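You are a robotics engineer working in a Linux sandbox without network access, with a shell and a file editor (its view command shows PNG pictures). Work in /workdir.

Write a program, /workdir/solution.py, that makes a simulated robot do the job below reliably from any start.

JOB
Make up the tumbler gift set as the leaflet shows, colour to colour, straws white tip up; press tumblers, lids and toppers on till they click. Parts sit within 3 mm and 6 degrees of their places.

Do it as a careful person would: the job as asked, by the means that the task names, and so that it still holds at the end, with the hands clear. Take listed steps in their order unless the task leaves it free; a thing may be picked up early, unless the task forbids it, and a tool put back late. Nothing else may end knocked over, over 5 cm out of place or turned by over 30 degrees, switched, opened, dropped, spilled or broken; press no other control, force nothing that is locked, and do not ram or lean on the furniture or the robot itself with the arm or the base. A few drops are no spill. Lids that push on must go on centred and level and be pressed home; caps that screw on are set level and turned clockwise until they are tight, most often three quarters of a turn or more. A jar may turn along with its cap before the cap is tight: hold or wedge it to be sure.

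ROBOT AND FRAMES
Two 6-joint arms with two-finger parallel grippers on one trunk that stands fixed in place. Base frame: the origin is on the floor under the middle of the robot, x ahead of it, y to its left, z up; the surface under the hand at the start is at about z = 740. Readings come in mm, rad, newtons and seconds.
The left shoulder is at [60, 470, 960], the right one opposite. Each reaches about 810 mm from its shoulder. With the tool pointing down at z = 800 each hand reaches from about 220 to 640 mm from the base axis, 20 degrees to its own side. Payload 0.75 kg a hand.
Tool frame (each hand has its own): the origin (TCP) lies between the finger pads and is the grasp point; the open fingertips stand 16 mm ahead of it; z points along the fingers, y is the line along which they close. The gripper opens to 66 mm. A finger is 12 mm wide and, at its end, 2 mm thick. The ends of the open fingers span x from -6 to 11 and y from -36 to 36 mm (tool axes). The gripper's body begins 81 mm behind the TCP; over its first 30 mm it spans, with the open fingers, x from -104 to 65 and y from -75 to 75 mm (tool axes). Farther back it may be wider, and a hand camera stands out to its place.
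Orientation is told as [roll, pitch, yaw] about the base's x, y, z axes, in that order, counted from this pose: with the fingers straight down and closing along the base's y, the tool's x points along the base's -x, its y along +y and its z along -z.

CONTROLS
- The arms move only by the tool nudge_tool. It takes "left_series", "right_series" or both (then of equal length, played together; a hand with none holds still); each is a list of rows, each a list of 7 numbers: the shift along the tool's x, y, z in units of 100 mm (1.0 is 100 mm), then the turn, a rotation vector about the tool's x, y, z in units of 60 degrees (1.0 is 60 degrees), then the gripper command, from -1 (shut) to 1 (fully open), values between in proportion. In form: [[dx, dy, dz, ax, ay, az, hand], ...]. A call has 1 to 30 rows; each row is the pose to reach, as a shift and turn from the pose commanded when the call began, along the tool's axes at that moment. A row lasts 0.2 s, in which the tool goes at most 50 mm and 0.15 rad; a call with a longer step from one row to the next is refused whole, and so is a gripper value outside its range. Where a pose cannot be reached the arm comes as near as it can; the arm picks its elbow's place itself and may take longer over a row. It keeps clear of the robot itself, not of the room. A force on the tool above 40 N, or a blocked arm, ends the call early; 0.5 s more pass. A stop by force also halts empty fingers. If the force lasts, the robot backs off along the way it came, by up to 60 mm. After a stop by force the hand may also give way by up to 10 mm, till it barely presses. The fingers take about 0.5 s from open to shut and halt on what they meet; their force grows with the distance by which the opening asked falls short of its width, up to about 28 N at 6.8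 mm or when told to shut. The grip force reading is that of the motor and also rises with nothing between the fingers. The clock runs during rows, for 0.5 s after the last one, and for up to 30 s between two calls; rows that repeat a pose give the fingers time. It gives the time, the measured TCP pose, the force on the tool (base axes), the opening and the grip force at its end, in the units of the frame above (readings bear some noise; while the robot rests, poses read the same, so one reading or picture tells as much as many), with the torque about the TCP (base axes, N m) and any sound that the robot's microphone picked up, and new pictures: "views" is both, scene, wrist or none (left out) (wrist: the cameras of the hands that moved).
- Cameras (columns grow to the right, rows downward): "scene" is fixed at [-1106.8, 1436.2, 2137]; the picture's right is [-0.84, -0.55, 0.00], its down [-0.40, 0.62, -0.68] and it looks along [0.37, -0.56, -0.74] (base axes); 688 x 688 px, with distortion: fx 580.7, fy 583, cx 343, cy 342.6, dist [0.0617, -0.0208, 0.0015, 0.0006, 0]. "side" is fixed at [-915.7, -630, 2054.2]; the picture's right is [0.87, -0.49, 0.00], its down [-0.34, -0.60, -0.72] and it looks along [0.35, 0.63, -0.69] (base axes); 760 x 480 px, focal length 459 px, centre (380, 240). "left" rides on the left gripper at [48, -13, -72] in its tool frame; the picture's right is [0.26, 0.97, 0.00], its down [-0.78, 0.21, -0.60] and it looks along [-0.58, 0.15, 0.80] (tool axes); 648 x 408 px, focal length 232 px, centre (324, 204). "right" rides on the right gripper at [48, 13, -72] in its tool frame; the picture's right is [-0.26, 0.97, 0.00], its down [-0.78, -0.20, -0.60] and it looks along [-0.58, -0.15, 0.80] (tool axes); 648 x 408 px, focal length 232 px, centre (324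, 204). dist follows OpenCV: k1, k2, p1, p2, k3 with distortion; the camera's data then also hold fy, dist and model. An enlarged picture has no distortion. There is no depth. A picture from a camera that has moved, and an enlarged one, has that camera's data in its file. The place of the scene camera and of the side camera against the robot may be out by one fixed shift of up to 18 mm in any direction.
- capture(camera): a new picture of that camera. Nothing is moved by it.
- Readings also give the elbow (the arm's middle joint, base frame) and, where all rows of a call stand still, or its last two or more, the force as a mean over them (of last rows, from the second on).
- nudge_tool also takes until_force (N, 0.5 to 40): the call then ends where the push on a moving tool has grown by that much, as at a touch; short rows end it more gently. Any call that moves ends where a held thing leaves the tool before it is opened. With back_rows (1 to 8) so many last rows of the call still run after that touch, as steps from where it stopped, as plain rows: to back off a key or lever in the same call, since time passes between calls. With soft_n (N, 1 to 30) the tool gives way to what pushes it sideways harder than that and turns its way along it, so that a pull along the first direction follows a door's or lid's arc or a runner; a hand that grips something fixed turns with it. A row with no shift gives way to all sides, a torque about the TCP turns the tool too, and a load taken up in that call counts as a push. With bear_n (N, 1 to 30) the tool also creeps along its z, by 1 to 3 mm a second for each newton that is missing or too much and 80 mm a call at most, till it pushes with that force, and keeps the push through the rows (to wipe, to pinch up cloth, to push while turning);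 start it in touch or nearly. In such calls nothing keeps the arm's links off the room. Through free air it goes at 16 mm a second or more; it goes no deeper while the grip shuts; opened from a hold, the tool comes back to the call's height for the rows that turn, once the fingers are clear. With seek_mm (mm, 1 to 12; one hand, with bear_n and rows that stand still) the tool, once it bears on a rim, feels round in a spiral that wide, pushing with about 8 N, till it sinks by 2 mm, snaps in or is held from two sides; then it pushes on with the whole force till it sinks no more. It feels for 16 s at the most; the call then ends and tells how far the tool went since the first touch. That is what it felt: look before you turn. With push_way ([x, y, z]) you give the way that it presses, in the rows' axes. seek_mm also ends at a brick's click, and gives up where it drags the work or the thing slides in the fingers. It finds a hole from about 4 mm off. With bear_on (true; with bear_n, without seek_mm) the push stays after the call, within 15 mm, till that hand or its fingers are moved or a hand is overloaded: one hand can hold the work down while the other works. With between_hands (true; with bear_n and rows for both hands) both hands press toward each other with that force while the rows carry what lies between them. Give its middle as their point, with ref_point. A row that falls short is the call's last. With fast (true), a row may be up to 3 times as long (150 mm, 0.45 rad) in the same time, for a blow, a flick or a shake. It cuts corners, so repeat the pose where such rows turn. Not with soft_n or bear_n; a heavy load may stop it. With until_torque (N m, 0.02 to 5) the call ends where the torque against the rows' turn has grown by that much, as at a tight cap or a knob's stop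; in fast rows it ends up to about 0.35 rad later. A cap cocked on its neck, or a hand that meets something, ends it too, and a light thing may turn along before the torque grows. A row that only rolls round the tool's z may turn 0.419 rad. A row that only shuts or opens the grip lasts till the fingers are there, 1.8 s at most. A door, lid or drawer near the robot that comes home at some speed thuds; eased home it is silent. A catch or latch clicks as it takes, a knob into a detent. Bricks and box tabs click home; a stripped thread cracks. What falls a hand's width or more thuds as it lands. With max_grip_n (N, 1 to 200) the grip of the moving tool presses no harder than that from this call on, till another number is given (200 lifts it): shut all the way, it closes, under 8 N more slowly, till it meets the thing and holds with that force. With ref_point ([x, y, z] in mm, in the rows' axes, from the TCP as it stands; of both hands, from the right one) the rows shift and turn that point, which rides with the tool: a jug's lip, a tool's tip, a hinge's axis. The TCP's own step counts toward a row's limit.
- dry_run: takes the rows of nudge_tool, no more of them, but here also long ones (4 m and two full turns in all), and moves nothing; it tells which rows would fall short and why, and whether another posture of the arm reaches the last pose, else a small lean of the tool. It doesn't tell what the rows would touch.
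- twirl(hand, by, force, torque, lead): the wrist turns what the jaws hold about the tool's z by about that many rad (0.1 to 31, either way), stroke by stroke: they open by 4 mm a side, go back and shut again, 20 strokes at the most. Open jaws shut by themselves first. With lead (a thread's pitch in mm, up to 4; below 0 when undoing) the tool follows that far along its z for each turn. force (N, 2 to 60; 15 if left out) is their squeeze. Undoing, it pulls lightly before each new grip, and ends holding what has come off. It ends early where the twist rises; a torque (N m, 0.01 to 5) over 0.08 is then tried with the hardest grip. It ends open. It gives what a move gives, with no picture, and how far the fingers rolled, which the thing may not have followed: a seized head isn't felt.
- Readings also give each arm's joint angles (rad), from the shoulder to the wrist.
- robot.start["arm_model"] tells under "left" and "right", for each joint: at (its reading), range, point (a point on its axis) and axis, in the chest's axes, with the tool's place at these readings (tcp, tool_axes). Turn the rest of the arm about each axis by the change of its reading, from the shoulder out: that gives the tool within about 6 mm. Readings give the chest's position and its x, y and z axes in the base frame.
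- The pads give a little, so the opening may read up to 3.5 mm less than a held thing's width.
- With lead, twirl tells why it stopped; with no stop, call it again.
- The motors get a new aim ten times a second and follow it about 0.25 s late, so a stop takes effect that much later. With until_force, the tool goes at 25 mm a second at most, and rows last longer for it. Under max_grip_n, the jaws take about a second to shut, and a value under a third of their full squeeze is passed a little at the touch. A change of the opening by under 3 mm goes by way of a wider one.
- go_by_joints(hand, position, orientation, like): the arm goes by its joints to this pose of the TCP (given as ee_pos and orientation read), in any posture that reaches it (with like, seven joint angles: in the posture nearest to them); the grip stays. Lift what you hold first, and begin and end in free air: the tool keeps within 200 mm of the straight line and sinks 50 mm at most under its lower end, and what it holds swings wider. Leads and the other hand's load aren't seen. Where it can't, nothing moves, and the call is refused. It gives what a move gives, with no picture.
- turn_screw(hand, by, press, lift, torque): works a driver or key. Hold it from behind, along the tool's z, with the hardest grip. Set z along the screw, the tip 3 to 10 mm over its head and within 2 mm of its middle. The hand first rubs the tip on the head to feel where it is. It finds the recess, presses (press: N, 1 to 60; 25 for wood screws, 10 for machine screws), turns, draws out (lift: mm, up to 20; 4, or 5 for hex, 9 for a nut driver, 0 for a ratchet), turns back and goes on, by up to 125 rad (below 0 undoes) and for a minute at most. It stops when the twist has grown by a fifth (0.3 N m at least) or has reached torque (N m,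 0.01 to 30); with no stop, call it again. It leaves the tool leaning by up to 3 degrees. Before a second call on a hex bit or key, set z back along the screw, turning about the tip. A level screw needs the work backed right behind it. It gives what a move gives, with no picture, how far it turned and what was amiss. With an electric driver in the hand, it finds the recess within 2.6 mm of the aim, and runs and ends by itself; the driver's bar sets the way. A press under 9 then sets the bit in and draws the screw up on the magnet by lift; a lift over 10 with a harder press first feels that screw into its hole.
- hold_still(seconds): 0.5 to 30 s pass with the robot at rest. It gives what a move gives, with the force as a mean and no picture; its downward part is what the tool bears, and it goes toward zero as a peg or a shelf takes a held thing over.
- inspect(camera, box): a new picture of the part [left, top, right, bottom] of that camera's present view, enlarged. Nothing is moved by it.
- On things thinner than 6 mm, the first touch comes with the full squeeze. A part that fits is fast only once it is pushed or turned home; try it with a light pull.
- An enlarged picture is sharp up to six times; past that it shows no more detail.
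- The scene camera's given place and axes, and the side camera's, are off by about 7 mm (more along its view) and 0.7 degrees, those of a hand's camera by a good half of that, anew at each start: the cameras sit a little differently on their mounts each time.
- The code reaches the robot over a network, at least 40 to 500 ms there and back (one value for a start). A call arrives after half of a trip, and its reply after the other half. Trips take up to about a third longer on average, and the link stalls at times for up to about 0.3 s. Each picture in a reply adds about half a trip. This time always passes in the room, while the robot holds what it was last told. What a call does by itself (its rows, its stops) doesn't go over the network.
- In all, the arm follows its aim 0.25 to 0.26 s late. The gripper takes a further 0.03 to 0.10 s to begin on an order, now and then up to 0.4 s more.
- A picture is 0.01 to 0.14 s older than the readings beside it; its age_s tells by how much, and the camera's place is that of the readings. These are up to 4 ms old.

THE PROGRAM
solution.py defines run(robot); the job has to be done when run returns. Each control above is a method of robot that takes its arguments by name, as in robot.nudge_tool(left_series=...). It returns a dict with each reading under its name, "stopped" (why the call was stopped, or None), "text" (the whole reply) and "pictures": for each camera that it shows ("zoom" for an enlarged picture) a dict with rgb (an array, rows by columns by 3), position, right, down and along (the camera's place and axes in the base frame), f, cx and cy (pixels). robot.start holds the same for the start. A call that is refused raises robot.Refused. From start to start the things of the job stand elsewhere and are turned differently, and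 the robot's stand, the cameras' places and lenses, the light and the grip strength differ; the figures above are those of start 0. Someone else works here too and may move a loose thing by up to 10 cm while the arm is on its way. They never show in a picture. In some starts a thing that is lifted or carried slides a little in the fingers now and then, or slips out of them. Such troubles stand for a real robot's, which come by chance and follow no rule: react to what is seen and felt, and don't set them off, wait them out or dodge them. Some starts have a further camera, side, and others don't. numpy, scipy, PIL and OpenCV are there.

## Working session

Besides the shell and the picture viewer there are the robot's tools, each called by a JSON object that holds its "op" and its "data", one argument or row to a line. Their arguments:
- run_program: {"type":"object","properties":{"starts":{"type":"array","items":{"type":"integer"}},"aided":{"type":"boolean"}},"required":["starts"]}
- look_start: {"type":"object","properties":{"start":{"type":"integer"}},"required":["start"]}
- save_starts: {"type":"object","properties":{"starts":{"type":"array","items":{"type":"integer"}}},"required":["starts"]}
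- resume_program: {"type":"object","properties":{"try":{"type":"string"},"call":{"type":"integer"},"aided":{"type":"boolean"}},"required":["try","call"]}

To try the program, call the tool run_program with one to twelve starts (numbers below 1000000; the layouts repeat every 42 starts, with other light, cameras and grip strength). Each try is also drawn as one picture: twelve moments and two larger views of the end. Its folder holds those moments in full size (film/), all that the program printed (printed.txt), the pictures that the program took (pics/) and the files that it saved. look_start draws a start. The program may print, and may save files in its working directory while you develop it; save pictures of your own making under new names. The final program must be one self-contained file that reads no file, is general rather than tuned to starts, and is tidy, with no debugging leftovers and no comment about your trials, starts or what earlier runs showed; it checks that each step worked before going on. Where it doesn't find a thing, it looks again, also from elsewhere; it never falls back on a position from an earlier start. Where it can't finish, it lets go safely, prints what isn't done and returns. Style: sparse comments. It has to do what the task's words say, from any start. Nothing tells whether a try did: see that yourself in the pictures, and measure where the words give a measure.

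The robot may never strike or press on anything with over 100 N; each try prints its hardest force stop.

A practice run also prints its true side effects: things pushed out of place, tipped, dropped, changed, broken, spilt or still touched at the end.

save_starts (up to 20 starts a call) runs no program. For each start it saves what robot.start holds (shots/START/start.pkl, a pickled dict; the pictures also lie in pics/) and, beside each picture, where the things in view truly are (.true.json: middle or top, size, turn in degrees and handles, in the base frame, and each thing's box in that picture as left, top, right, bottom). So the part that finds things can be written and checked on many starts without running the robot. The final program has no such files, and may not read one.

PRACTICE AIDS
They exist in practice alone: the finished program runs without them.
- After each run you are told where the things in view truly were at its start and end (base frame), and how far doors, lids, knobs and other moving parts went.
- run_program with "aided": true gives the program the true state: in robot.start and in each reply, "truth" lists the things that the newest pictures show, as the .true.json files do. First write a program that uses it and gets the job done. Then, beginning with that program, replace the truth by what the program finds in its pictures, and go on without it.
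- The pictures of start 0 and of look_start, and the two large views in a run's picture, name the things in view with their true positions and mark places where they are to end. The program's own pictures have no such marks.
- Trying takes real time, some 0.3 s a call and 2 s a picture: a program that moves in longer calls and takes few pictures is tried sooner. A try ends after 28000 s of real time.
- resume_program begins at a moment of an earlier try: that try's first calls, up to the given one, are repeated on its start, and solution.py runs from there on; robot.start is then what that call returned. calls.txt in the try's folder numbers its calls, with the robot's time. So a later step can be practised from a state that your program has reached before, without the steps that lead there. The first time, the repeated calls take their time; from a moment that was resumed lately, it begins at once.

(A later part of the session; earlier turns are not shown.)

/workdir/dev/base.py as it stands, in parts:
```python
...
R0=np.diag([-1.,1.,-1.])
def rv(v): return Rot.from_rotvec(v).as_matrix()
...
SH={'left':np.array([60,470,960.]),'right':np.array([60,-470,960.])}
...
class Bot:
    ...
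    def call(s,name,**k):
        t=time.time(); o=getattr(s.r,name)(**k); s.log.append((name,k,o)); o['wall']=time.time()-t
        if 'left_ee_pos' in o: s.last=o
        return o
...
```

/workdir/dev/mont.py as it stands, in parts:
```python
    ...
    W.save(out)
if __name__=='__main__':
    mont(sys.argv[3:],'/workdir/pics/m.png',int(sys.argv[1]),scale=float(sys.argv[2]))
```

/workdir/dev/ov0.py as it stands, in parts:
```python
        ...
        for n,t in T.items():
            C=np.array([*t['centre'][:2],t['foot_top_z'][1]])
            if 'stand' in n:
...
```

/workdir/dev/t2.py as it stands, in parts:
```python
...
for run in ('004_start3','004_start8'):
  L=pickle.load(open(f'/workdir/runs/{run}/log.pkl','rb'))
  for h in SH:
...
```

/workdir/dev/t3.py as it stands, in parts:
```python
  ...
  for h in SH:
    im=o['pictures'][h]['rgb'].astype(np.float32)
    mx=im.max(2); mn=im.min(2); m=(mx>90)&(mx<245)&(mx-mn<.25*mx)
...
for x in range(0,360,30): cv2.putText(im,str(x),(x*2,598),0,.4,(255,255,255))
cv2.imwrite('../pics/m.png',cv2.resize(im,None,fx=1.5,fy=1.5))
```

View /workdir/pics/m.png

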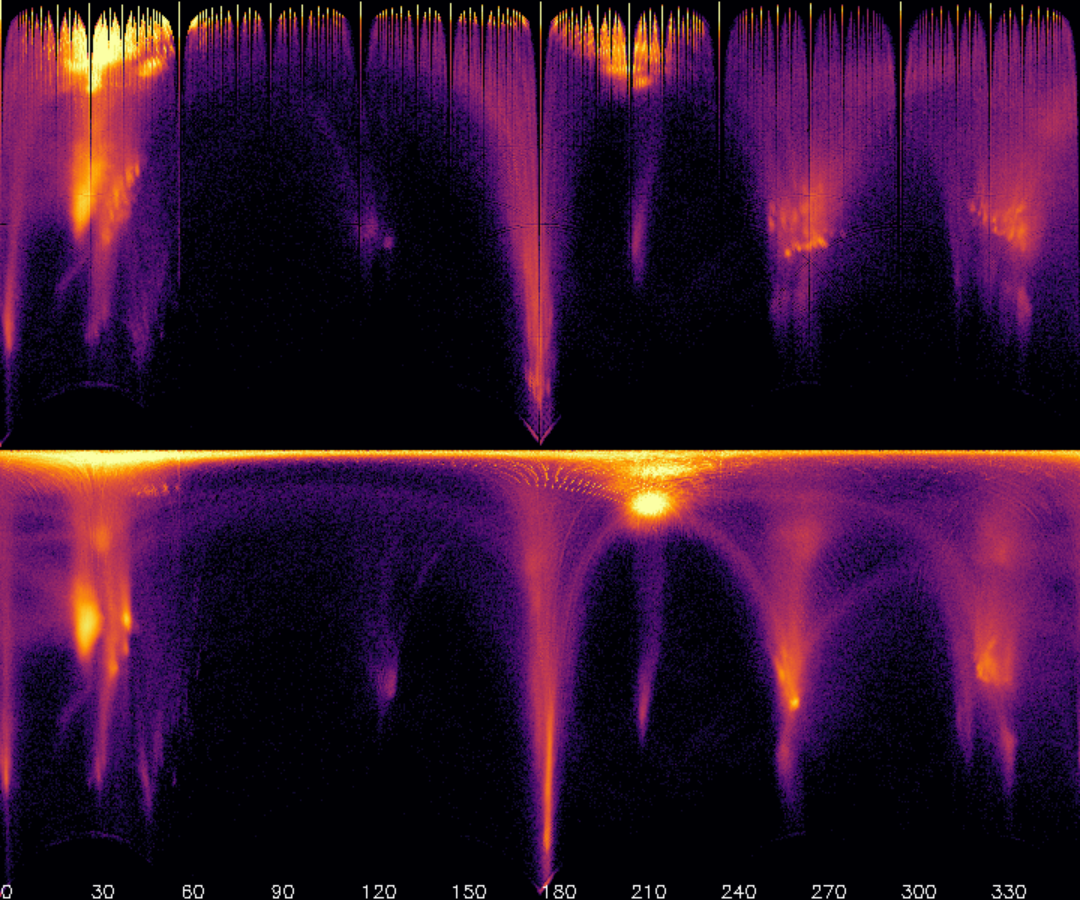

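```bash
cd /workdir/dev; cat > vis0.py <<'E'
from base import *
import cv2
HUE={'pink':(326,21),'teal':(177,19),'purple':(259,22),'wood':(26,13),'yellow':(49,12)}
def ramp(x,a,b): return np.clip((x-a)/(b-a),0,1)
def tint(im,col):
    a=im[...,0]-(im[...,1]+im[...,2])/2; b=(im[...,1]-im[...,2])*.866; c=np.hypot(a,b); h,w=HUE[col]
    d=np.abs((np.degrees(np.arctan2(b,a))-h+180)%360-180)
    return ramp(d,w*1.3,w*.7)*ramp(c/(im.max(-1)+1),.15,.3)*ramp(c,6,14)
def gain(rgb):
    im=rgb.astype(np.float32); mx=im.max(2); mn=im.min(2); m=(mx>90)&(mx<245)&(mx-mn<.25*mx)
    return (1/np.median(im[m]/im[m].mean(1,keepdims=True),0)).astype(np.float32)
class View:
    def __init__(s,pic,g):
        s.im=pic['rgb'].astype(np.float32)*g; s.f=pic['f']; s.c=np.array([pic['cx'],pic['cy']])-.5
        u,_,v=np.linalg.svd(np.stack([pic['right'],pic['down'],pic['along']],1)); s.R=u@v; s.p=np.array(pic['position'],float)
        s.R0=s.R.copy(); s.p0=s.p.copy(); s.maps={}
        s.dark=cv2.dilate(cv2.morphologyEx((s.im.max(2)<55).astype(np.uint8),cv2.MORPH_OPEN,np.ones((9,9))),np.ones((9,9)))
    def tint(s,c):
        if c not in s.maps: s.maps[c]=tint(cv2.GaussianBlur(s.im,(0,0),.7),c).astype(np.float32)
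        return s.maps[c]
    def proj(s,X):
        d=(X-s.p)@s.R; return s.c+s.f*d[...,:2]/np.maximum(d[...,2:],1)
    def grad(s,X,n):
        d=(X-s.p)@s.R
        return (np.c_[n,-(n*d[:,:2]).sum(1)/d[:,2]]*(s.f/d[:,2:]))@s.R.T
def at(im,uv): 
    return cv2.remap(im,uv[...,0].astype(np.float32),uv[...,1].astype(np.float32),cv2.INTER_LINEAR,borderMode=cv2.BORDER_REPLICATE)
def frame(a):
    e=np.cross([0,1.,0] if abs(a[1])<.9 else [1.,0,0],a); e/=np.linalg.norm(e); return e,np.cross(a,e)
def outline(prof,O,a,eye,n=48):
    """silhouette samples of a solid of revolution: points, surface normals, radial, vertex id"""
    prof=np.array(prof,float); e1,e2=frame(a); ph=np.arange(n)*2*np.pi/n; U=np.outer(np.cos(ph),e1)+np.outer(np.sin(ph),e2)
    d=np.roll(prof,-1,0)-prof; N=np.c_[d[:,1],-d[:,0]]; N/=np.linalg.norm(N,axis=1,keepdims=True); out=[]
    for i,(r,z) in enumerate(prof):
        if r>0 and np.cross(np.r_[N[i-1],0],np.r_[N[i],0])[2]>0:
            X=O+r*U+z*a; v=eye-X; n1=N[i-1,0]*U+N[i-1,1]*a; n2=N[i,0]*U+N[i,1]*a; s1=(n1*v).sum(1); s2=(n2*v).sum(1); k=s1*s2<0
            nn=n1*np.abs(s2)[:,None]+n2*np.abs(s1)[:,None]
            out.append((X[k],nn[k],U[k],np.full(k.sum(),i)))
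        if N[i,0]>.7 and d[i,1]>4:
            v=eye-O-z*a; vr=np.hypot(v@e1,v@e2); c=(r-N[i,1]/N[i,0]*(v@a))/vr
            if abs(c)<1:
                t=np.linspace(0,1,max(4,int(d[i,1]/3)))[1:-1]
                for sg in(1,-1):
                    f=np.arctan2(v@e2,v@e1)+sg*np.arccos(c); u=np.cos(f)*e1+np.sin(f)*e2
                    out.append((O+np.outer(r+t*d[i,0],u)+np.outer(z+t*d[i,1],a),np.tile(N[i,0]*u+N[i,1]*a,(len(t),1)),np.tile(u,(len(t),1)),np.full(len(t),100+i)))
    return [np.concatenate(x) for x in zip(*out)]
def paint(mask,v,prof,O,a,val=1):
    e1,e2=frame(a); ph=np.arange(33)*2*np.pi/32; U=np.outer(np.cos(ph),e1)+np.outer(np.sin(ph),e2)
    C=[O+r*U+z*a for r,z in prof]
    if min(((c-v.p)@v.R[:,2]).min() for c in C)<10: return
    C=[np.round(np.clip(v.proj(c),-4000,4000)*8).astype(np.int32) for c in C]
    for A,B in zip(C,C[1:]+C[:1]):
        for k in range(32): cv2.fillConvexPoly(mask,np.array([A[k],A[k+1],B[k+1],B[k]]),val,8,3)
def normals(v,X,N):
    n=(N@v.R)[:,:2]; return n/np.linalg.norm(n,axis=1,keepdims=True)
def search(v,uv,n,col,w):
    t=np.arange(-w-3,w+3.1,.5); P=uv[:,None]+t[None,:,None]*n[:,None]; tg=n[:,::-1]*[1,-1]
    I=sum(at(v.im,P+k*tg[:,None]) for k in(-1,0,1))/3; T=tint(I,col)
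    G=I[:,2:]-I[:,:-2]; L=G.mean(2,keepdims=True); E=np.sqrt(((G-L)**2).sum(2)+.3*L[...,0]**2)[:,5:-5]
    ins=np.maximum(T[:,3:-9],T[:,1:-11]); outs=np.minimum(T[:,11:-1],T[:,12:])
    S=E*ins*(1-outs); S[:,1:-1]*=(E[:,1:-1]>=E[:,2:])&(E[:,1:-1]>=E[:,:-2]); S[:,[0,-1]]=0
    S*=np.exp(-.5*(t[6:-6]/w)**2); j=np.clip(S.argmax(1),1,S.shape[1]-2); i=np.arange(len(j))
    a,b,c=E[i,j-1],E[i,j],E[i,j+1]; d=t[6:-6][j]+.25*np.clip((a-c)/(a-2*b+c-1e-6),-1,1)
    m=uv+d[:,None]*n; ok=(S[i,j]>4)&(m>3).all(1)&(m<np.array(v.im.shape[1::-1])-4).all(1)
    return d,ok
E
cat > ba0.py <<'E'
from vis0 import *
import sys
Z=np.array([0,0,1.])
GEO={'ring':[(31.,0),(35.,0),(35.,8),(32.5,8),(31.,6.5)],'boot':[(0,0),(30,0),(30,26),(0,26)],'lid':[(0,8),(27,8),(27,18),(0,18)],'straw':[(0,32),(4,32),(4,145),(0,145)],'tumbler':[(0,0),(26.5,0),(26.5,126),(0,126)]}
def bodies(T):
    B=[]
    for n,t in T.items():
        O=np.array([*t['centre'][:2],t['foot_top_z'][0]]); w=n.split()
        if 'stand' in n:
            y=np.radians(t['yaw']); ex=np.array([np.cos(y),np.sin(y),0]); ey=np.cross(Z,ex)
            for k,c in zip((-1,0,1),('pink','teal','purple')): B.append(dict(kind='ring',col=c,O=O+ex*80*k+ey*10+Z*22))
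        elif w[-1] in GEO: B.append(dict(kind=w[-1],col=w[0],O=O))
    return B
def samples(v,B,n=48):
    B2=sorted([(i,b) for i,b in enumerate(B) if (b['O']-v.p)@v.R[:,2]>50],key=lambda b:np.linalg.norm(b[1]['O']-v.p)); mask=v.dark.copy(); out=[]
    for i,b in B2:
        if np.abs(v.proj(b['O'])-[324,204]).max()>520: continue
        X,N,U,k=outline(GEO[b['kind']],b['O'],Z,v.p,n); paint(mask,v,GEO[b['kind']],b['O'],Z)
        uv=v.proj(X); nn=normals(v,X,N); ok=(uv>3).all(1)&(uv<[644,404]).all(1)&((X-v.p)@v.R[:,2]>20); ok&=at(mask,(uv+2.5*nn)[None])[0]==0
        if b['kind']=='straw': ok&=k>=100
        if ok.any(): out.append((i,X[ok],nn[ok],U[ok],k[ok]))
    return out
def coarse(v,B,rng=7):
    S=[s for s in samples(v,B,24) if B[s[0]]['kind'] in('ring','boot','lid')]
    if not S: return
    X=np.concatenate([s[1] for s in S]); n=np.concatenate([s[2] for s in S]); col=np.concatenate([[B[s[0]]['col']]*len(s[1]) for s in S])
    w0=np.zeros(3); R=v.R.copy()
    for st,k,sig in((1.,rng,2.5),(.4,2,1.2)):
        M={c:cv2.GaussianBlur(v.tint(c),(0,0),sig) for c in set(col)}
        g=np.arange(-k,k+1)*np.radians(st); W=w0+np.stack(np.meshgrid(g,g,g),-1).reshape(-1,3)
        d=np.einsum('nj,kjl->knl',X-v.p,R@rv(W)); uv=v.c+v.f*d[...,:2]/d[...,2:]; sc=0
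        for c in M: m=col==c; sc=sc+(at(M[c],uv[:,m]-2*n[m])-at(M[c],uv[:,m]+4*n[m])).sum(1)
        w0=W[sc.argmax()]
    v.R=R@rv(w0)
def measure(v,B,w):
    rows=[]
    for i,X,n,U,k in samples(v,B):
        d,ok=search(v,v.proj(X),n,B[i]['col'],w)
        if ok.sum()>3: rows.append((i,X[ok],v.grad(X,n)[ok],d[ok],U[ok],k[ok]))
    return rows
def fitview(v,B,ws=(8,6,4,3,2)):
    for w in ws:
        rows=measure(v,B,w); X=np.concatenate([r[1] for r in rows]); g=np.concatenate([r[2] for r in rows]); d=np.concatenate([r[3] for r in rows])
        J=-np.c_[g,np.cross(X-v.p,g)]; x=np.zeros(6)
        for it in range(6):
            r=d-J@x; W=1/(1+(r/(w/4))**2); H=J.T@(J*W[:,None])+np.diag([.01]*3+[100]*3); x=np.linalg.solve(H,J.T@(W*d))
        v.p=v.p+x[:3]; v.R=rv(x[3:])@v.R
    v.rows=rows; v.rms=np.median(np.abs(r))*1.5; v.cov=np.linalg.inv(H)*.25
def draw(v,B,s=1):
    im=cv2.resize(np.clip(v.im,0,255).astype(np.uint8),None,fx=s,fy=s,interpolation=cv2.INTER_CUBIC)
    for i,X,n,U,k in samples(v,B):
        uv=v.proj(X); d,ok=search(v,uv,n,B[i]['col'],2)
        for a,o,dd in zip(uv,ok,d): cv2.circle(im,tuple(np.round(((a+.5)*s-.5)*8).astype(int)),8,((255,255,0) if abs(dd)<.6 else (255,100,0)) if o else (255,0,0),-1,cv2.LINE_AA,3)
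    return im[::-1,::-1,::-1]
def load(run):
    L=pickle.load(open(f'/workdir/runs/{run}/log.pkl','rb')); T={}; V=[]; G={h:gain(L[0][2]['pictures'][h]['rgb']) for h in SH}
    for n,k,o in L:
        for t in o.get('truth') or []: T.setdefault(t['name'],t)
        if 'left_ee_pos' in o: last=o
        for h in SH:
            if h in o.get('pictures',{}):
                v=View(o['pictures'][h],G[h]); v.h=h; v.o={a:b for a,b in last.items() if a!='pictures'}; V.append(v)
    return bodies(T),V
def joint(V,B,geo=True):
    ids={}; 
    def col(k): return ids.setdefault(k,len(ids))
    blocks=[]
    for v in V:
        blk=[]
        for i,X,g,d,U,k in v.rows:
            b=B[i]; cols=[(col((i,0)),g[:,0]),(col((i,1)),g[:,1]),(col((i,2)),g[:,2])]
            if geo:
              for kk in set(k%100):
                m=(k%100==kk); cols+=[(col((b['kind'],kk,0)),m*(g*U).sum(1)),(col((b['kind'],kk,1)),m*g[:,2])]
            cols+=[(col(('bias',v.h)),np.ones(len(d))),(col(('f',v.h)),(g*((X-v.p)@v.R*[1,1,0]@v.R.T)).sum(1))]
            blk.append((-np.c_[g,np.cross(X-v.p,g)],cols,d))
        blocks.append(blk)
    n=len(ids); H=np.zeros((n,n)); r=np.zeros(n)
    for blk in blocks:
        A=np.concatenate([b[0] for b in blk]); d=np.concatenate([b[2] for b in blk]); C=np.zeros((len(d),n)); o=0
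        for a,cols,dd in blk:
            for c,x in cols: C[o:o+len(dd),c]+=x
            o+=len(dd)
        W=1/(1+(d/.5)**2); Ai=np.linalg.inv(A.T@(A*W[:,None])+1e-6*np.eye(6)); AC=A.T@(C*W[:,None])
        H+=C.T@(C*W[:,None])-AC.T@Ai@AC; r+=C.T@(W*d)-AC.T@Ai@(A.T@(W*d))
    for k,c in ids.items():
        if isinstance(k[0],int): b=B[k[0]]; b.setdefault('O0',b['O'].copy()); w=(1e3 if k[1]==2 else 3 if b['kind']=='ring' else 30); H[c,c]+=w; r[c]+=w*(b['O0']-b['O'])[k[1]]
        else: H[c,c]+=3
    x=np.linalg.solve(H,r); sd=np.sqrt(np.diag(np.linalg.inv(H)))*.5
    for k,c in ids.items():
        if isinstance(k[0],int): B[k[0]]['O']=B[k[0]]['O']+np.eye(3)[k[1]]*x[c]
    print('  '.join(f'{k}:{x[c]:.3f}±{sd[c]:.2f}' for k,c in sorted(ids.items(),key=str) if not isinstance(k[0],int)).replace('np.int64',''))
if __name__=='__main__':
    run=sys.argv[1]; B,V=load(run); t=time.time()
    for v in V: coarse(v,B); fitview(v,B)
    print(time.time()-t,np.round([v.rms for v in V],2))
    for it in range(3):
        joint(V,B,geo=it==2)
        for v in V: fitview(v,B,(2,2))
    print(np.round([v.rms for v in V],2))
    for b in B: print(b['kind'],b['col'],np.round(b['O'],1),np.round(b['O']-b.get('O0',0),1))
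    cv2.imwrite('../pics/m.png',np.vstack([np.hstack([draw(V[i],B,1.5) for i in r]) for r in((2,7),(40,44))]))
    pickle.dump([dict(h=v.h,o=v.o,p=v.p,R=v.R,p0=v.p0,R0=v.R0,cov=v.cov,rms=v.rms) for v in V],open(f'{run}.poses','wb'))
E
python3 ba0.py 004_start3
```

```text
27.366939544677734 [0.57 0.76 0.79 0.57 0.72 0.71 0.62 0.82 0.61 0.51 0.43 0.7  0.83 0.71
 0.58 0.94 0.51 0.63 0.68 0.97 0.72 0.83 0.64 1.07 0.71 0.62 0.61 0.58
 0.61 0.58 0.61 0.81 0.83 0.78 0.73 0.73 0.87 0.87 0.71 0.72 0.66 0.79
 0.74 0.71 0.74 1.01 0.72 0.76 0.74 0.64 0.63 0.63 0.77 0.9  0.76 0.76
 0.75 1.02 0.85 0.96 0.83 0.75 0.86 0.88 0.93 0.75 0.61 0.68 0.71 0.74]
('bias', 'left'):-0.216±0.01  ('bias', 'right'):-0.230±0.01  ('f', 'left'):0.002±0.00  ('f', 'right'):-0.001±0.00
('bias', 'left'):-0.214±0.01  ('bias', 'right'):-0.232±0.01  ('f', 'left'):0.001±0.00  ('f', 'right'):-0.001±0.00
('bias', 'left'):-0.104±0.01  ('bias', 'right'):-0.128±0.01  ('boot', (1), 0):-0.153±0.02  ('boot', (1), 1):0.327±0.10  ('boot', (2), 0):-0.147±0.03  ('boot', (2), 1):-0.324±0.11  ('f', 'left'):0.002±0.00  ('f', 'right'):-0.000±0.00  ('lid', (1), 0):-0.145±0.03  ('lid', (1), 1):-0.817±0.11  ('lid', (2), 0):-0.057±0.03  ('lid', (2), 1):-0.460±0.11  ('ring', (0), 0):0.090±0.03  ('ring', (0), 1):0.823±0.10  ('ring', (1), 0):0.083±0.02  ('ring', (1), 1):0.434±0.10  ('ring', (2), 0):0.152±0.03  ('ring', (2), 1):-0.148±0.10  ('ring', (3), 0):-0.017±0.22  ('ring', (3), 1):0.220±0.19  ('ring', (4), 0):-0.030±0.03  ('ring', (4), 1):-0.237±0.11  ('straw', (1), 0):-0.155±0.02  ('straw', (1), 1):0.000±0.29  ('tumbler', (1), 0):-0.071±0.03  ('tumbler', (1), 1):0.141±0.13  ('tumbler', (2), 0):0.093±0.23  ('tumbler', (2), 1):0.041±0.16
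[0.43 0.72 0.62 0.54 0.54 0.45 0.49 0.55 0.53 0.56 0.46 0.54 0.47 0.43
 0.46 0.63 0.5  0.48 0.54 0.53 0.64 0.66 0.52 0.5  0.73 0.58 0.58 0.52
 0.54 0.55 0.56 0.78 0.71 0.69 0.76 0.77 0.61 0.6  0.59 0.53 0.59 0.62
 0.64 0.55 0.59 0.74 0.62 0.52 0.62 0.67 0.56 0.56 0.6  0.64 0.82 0.62
 0.69 0.73 0.62 0.61 0.64 0.66 0.73 0.69 0.66 0.72 0.74 0.57 0.63 0.69]
ring pink [449.   34.8 762. ] [ 2.9 -4.3  0. ]
ring teal [455.9 118.4 762. ] [ 2.8 -0.4 -0. ]
ring purple [462.6 203.  762. ] [2.6 4.4 0. ]
boot pink [446.9 338.9 744. ] [-0.1 -0.1 -0. ]
straw pink [ 435.1 -226.   744. ] [ 0.1 -0.   0. ]
boot teal [530. 314. 744.] [ 0. -0.  0.]
straw teal [ 530.1 -226.   744. ] [0.1 0.  0. ]
boot purple [348.7  72.2 740. ] [-0.3  0.2 -0. ]
straw purple [ 340. -226.  744.] [ 0. -0.  0.]
tumbler pink [340.2 498.  740. ] [ 0.2 -0.   0. ]
lid pink [ 521.8 -153.   744. ] [-0.2  0.   0. ]
tumbler teal [358.2 384.9 744. ] [ 0.2 -0.1  0. ]
lid teal [ 407.6 -101.9  744. ] [-0.4  0.1 -0. ]
tumbler purple [707.8 429.2 740. ] [-0.2  0.2 -0. ]
lid purple [345.7 173.8 740. ] [-0.3 -0.2 -0. ]
```

View /workdir/pics/m.png

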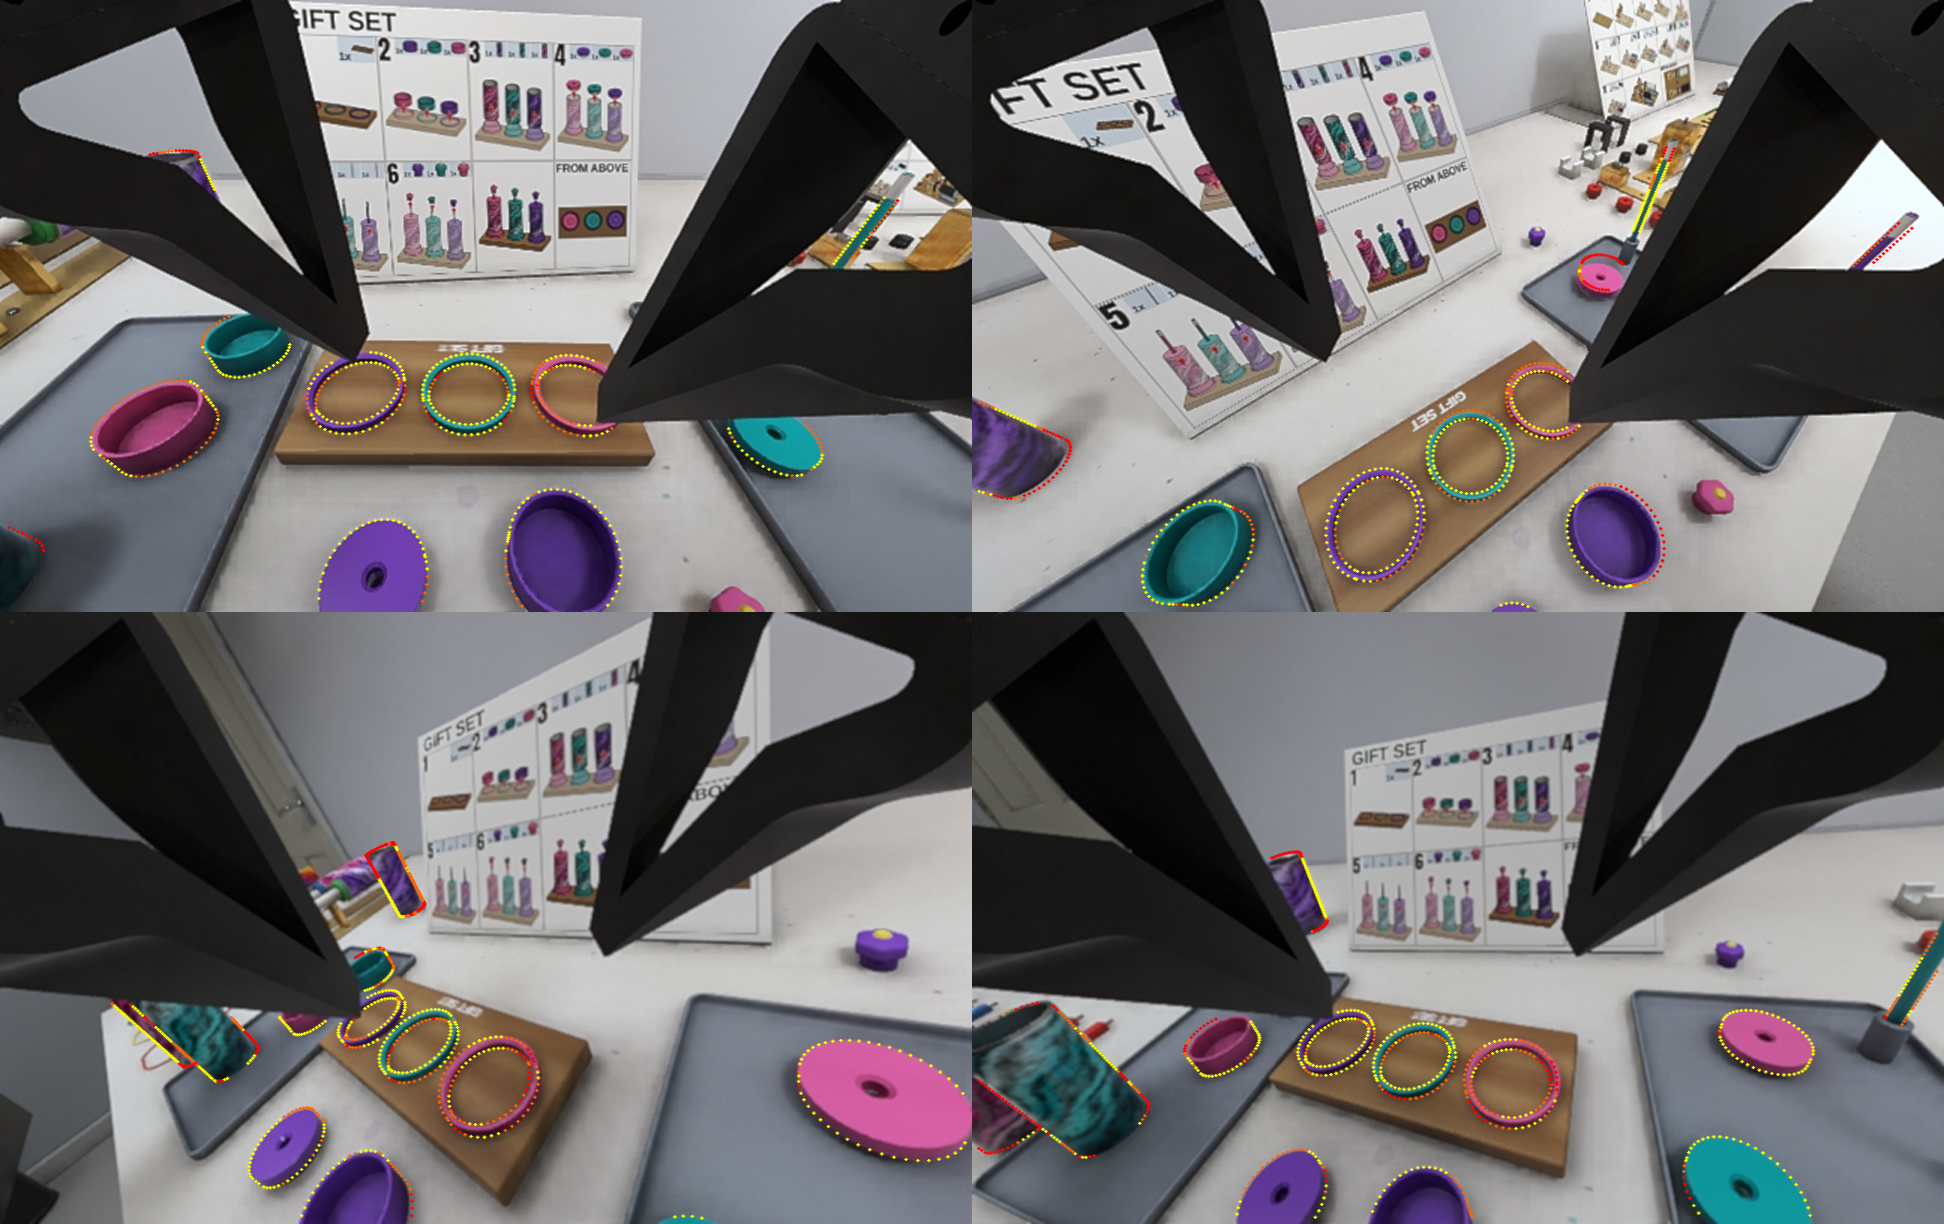

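```bash
cd /workdir/dev; sed -i "s/O+ex\*80\*k+ey\*10+Z\*22/O+ex*85*k+ey*7+Z*22/; s/'ring':\[(31.,0),(35.,0),(35.,8),(32.5,8),(31.,6.5)\]/'ring':[(31.,1.),(35.,1.),(35.,8),(32.5,8),(31.,6.5)]/; s/'lid':\[(0,8),(27,8)/'lid':[(0,7.5),(27,7.5)/" ba0.py; python3 ba0.py 004_start3; python3 ba0.py 004_start8
```

```text
26.97453761100769 [0.46 0.7  0.46 0.48 0.58 0.5  0.48 0.5  0.39 0.54 0.35 0.55 0.52 0.49
 0.42 0.57 0.53 0.48 0.45 0.52 0.47 0.59 0.51 0.48 0.57 0.55 0.56 0.55
 0.54 0.53 0.56 0.59 0.62 0.6  0.57 0.61 0.57 0.52 0.59 0.5  0.5  0.73
 0.54 0.57 0.65 0.63 0.55 0.51 0.59 0.62 0.5  0.62 0.65 0.6  0.68 0.57
 0.46 0.64 0.51 0.52 0.49 0.51 0.45 0.48 0.5  0.56 0.59 0.35 0.45 0.53]
('bias', 'left'):-0.150±0.00  ('bias', 'right'):-0.145±0.01  ('f', 'left'):-0.000±0.00  ('f', 'right'):-0.002±0.00
('bias', 'left'):-0.128±0.00  ('bias', 'right'):-0.115±0.01  ('f', 'left'):-0.000±0.00  ('f', 'right'):-0.002±0.00
('bias', 'left'):-0.141±0.01  ('bias', 'right'):-0.164±0.01  ('boot', (1), 0):-0.148±0.02  ('boot', (1), 1):0.680±0.10  ('boot', (2), 0):-0.078±0.03  ('boot', (2), 1):-0.261±0.10  ('f', 'left'):0.001±0.00  ('f', 'right'):-0.002±0.00  ('lid', (1), 0):-0.114±0.02  ('lid', (1), 1):-0.390±0.10  ('lid', (2), 0):0.029±0.02  ('lid', (2), 1):-0.348±0.10  ('ring', (0), 0):0.159±0.02  ('ring', (0), 1):-0.325±0.10  ('ring', (1), 0):0.174±0.02  ('ring', (1), 1):-0.400±0.10  ('ring', (2), 0):0.467±0.02  ('ring', (2), 1):-0.162±0.10  ('ring', (3), 0):-0.091±0.21  ('ring', (3), 1):0.282±0.19  ('ring', (4), 0):-0.010±0.02  ('ring', (4), 1):-0.139±0.10  ('straw', (1), 0):-0.132±0.02  ('straw', (1), 1):0.000±0.29  ('tumbler', (1), 0):-0.024±0.02  ('tumbler', (1), 1):0.418±0.12  ('tumbler', (2), 0):-0.024±0.24  ('tumbler', (2), 1):0.646±0.15
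[0.39 0.63 0.34 0.41 0.35 0.37 0.41 0.47 0.26 0.48 0.26 0.39 0.42 0.36
 0.33 0.42 0.5  0.29 0.44 0.44 0.36 0.51 0.41 0.4  0.41 0.38 0.42 0.42
 0.39 0.41 0.43 0.43 0.46 0.49 0.44 0.46 0.43 0.42 0.52 0.47 0.44 0.65
 0.45 0.41 0.39 0.56 0.49 0.45 0.42 0.57 0.43 0.41 0.51 0.52 0.59 0.48
 0.4  0.51 0.41 0.4  0.46 0.42 0.43 0.43 0.41 0.38 0.42 0.38 0.41 0.44]
ring pink [449.9  32.8 762. ] [ 1.3 -1.1 -0. ]
ring teal [456.7 118.4 762. ] [ 0.6 -0.2  0. ]
ring purple [463.5 204.  762. ] [0.  0.7 0. ]
boot pink [446.9 338.9 744. ] [-0.1 -0.1 -0. ]
straw pink [ 435.1 -226.   744. ] [ 0.1 -0.   0. ]
boot teal [530.1 314.  744. ] [0.1 0.  0. ]
straw teal [ 530. -226.  744.] [ 0. -0.  0.]
boot purple [348.9  72.2 740. ] [-0.1  0.2 -0. ]
straw purple [ 340.1 -226.   744. ] [0.1 0.  0. ]
tumbler pink [340.3 497.9 740. ] [ 0.3 -0.1 -0. ]
lid pink [ 522.  -153.2  744. ] [-0.  -0.2  0. ]
tumbler teal [358.2 384.9 744. ] [ 0.2 -0.1  0. ]
lid teal [ 407.6 -101.9  744. ] [-0.4  0.1 -0. ]
tumbler purple [707.7 429.3 740. ] [-0.3  0.3  0. ]
lid purple [345.8 173.8 740. ] [-0.2 -0.2 -0. ]
26.042020559310913 [0.63 0.61 0.66 0.48 0.55 0.6  0.72 0.47 0.55 0.33 0.61 0.8  0.59 0.76
 0.73 0.71 0.51 0.58 0.56 0.57 0.65 0.53 0.6  0.62 0.81 0.79 0.76 0.72
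 0.74 0.76 0.82 0.81 0.81 0.74 0.79 0.86 0.48 0.62 0.46 0.51 0.49 0.53
 0.7  0.68 0.54 0.64 0.54 0.64 0.4  0.7  0.46 0.59 0.44 0.5  0.52 0.47
 0.55 0.42 0.45 0.44 0.45 0.48 0.48 0.46 0.49 0.44 0.47 0.51 0.52 0.51]
('bias', 'left'):-0.156±0.01  ('bias', 'right'):-0.097±0.00  ('f', 'left'):-0.000±0.00  ('f', 'right'):0.000±0.00
('bias', 'left'):-0.089±0.01  ('bias', 'right'):-0.067±0.00  ('f', 'left'):0.001±0.00  ('f', 'right'):0.000±0.00
('bias', 'left'):-0.122±0.01  ('bias', 'right'):-0.097±0.01  ('boot', (1), 0):-0.103±0.02  ('boot', (1), 1):1.114±0.11  ('boot', (2), 0):-0.011±0.03  ('boot', (2), 1):-0.526±0.10  ('f', 'left'):-0.001±0.00  ('f', 'right'):-0.001±0.00  ('lid', (1), 0):-0.065±0.03  ('lid', (1), 1):0.104±0.11  ('lid', (2), 0):0.073±0.03  ('lid', (2), 1):-0.281±0.10  ('ring', (0), 0):0.303±0.03  ('ring', (0), 1):-0.760±0.10  ('ring', (1), 0):0.048±0.02  ('ring', (1), 1):-0.957±0.10  ('ring', (2), 0):0.321±0.02  ('ring', (2), 1):0.132±0.10  ('ring', (3), 0):-0.607±0.20  ('ring', (3), 1):-0.637±0.18  ('ring', (4), 0):0.055±0.02  ('ring', (4), 1):-0.191±0.10  ('straw', (1), 0):-0.077±0.01  ('straw', (1), 1):0.000±0.29  ('tumbler', (1), 0):0.007±0.02  ('tumbler', (1), 1):0.877±0.10  ('tumbler', (2), 0):-0.520±0.13  ('tumbler', (2), 1):1.126±0.12
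[0.51 0.4  0.39 0.4  0.39 0.34 0.54 0.31 0.32 0.32 0.44 0.41 0.39 0.6
 0.46 0.48 0.44 0.51 0.46 0.44 0.52 0.36 0.46 0.45 0.38 0.38 0.31 0.33
 0.33 0.33 0.37 0.4  0.33 0.36 0.34 0.37 0.41 0.45 0.44 0.44 0.44 0.44
 0.48 0.49 0.41 0.49 0.47 0.49 0.32 0.49 0.35 0.44 0.43 0.4  0.46 0.41
 0.5  0.39 0.42 0.38 0.4  0.41 0.42 0.39 0.4  0.42 0.46 0.46 0.49 0.46]
ring pink [491.9 180.9 762. ] [-1.1  1.2 -0. ]
ring teal [489.   95.1 762. ] [-1.   0.4  0. ]
ring purple [486.    9.2 762. ] [-1.  -0.6  0. ]
boot pink [357.2 153.9 740. ] [ 0.2 -0.1  0. ]
straw pink [ 435. -226.  744.] [-0.  0.  0.]
boot teal [413.  345.1 744. ] [ 0.   0.1 -0. ]
straw teal [ 530. -226.  744.] [-0.  0.  0.]
boot purple [362.2 496.  740. ] [0.2 0.  0. ]
straw purple [ 340. -226.  744.] [0. 0. 0.]
tumbler pink [589.9 224.  740. ] [-0.1  0.   0. ]
lid pink [351.1  44.8 740. ] [ 0.1 -0.2  0. ]
tumbler teal [324.9 324.  744. ] [-0.1  0.   0. ]
lid teal [ 475.1 -367.   740. ] [ 0.1  0.  -0. ]
tumbler purple [515.9 415.  744. ] [-0.1  0.  -0. ]
lid purple [ 428. -167.  744.] [-0. -0. -0.]
```

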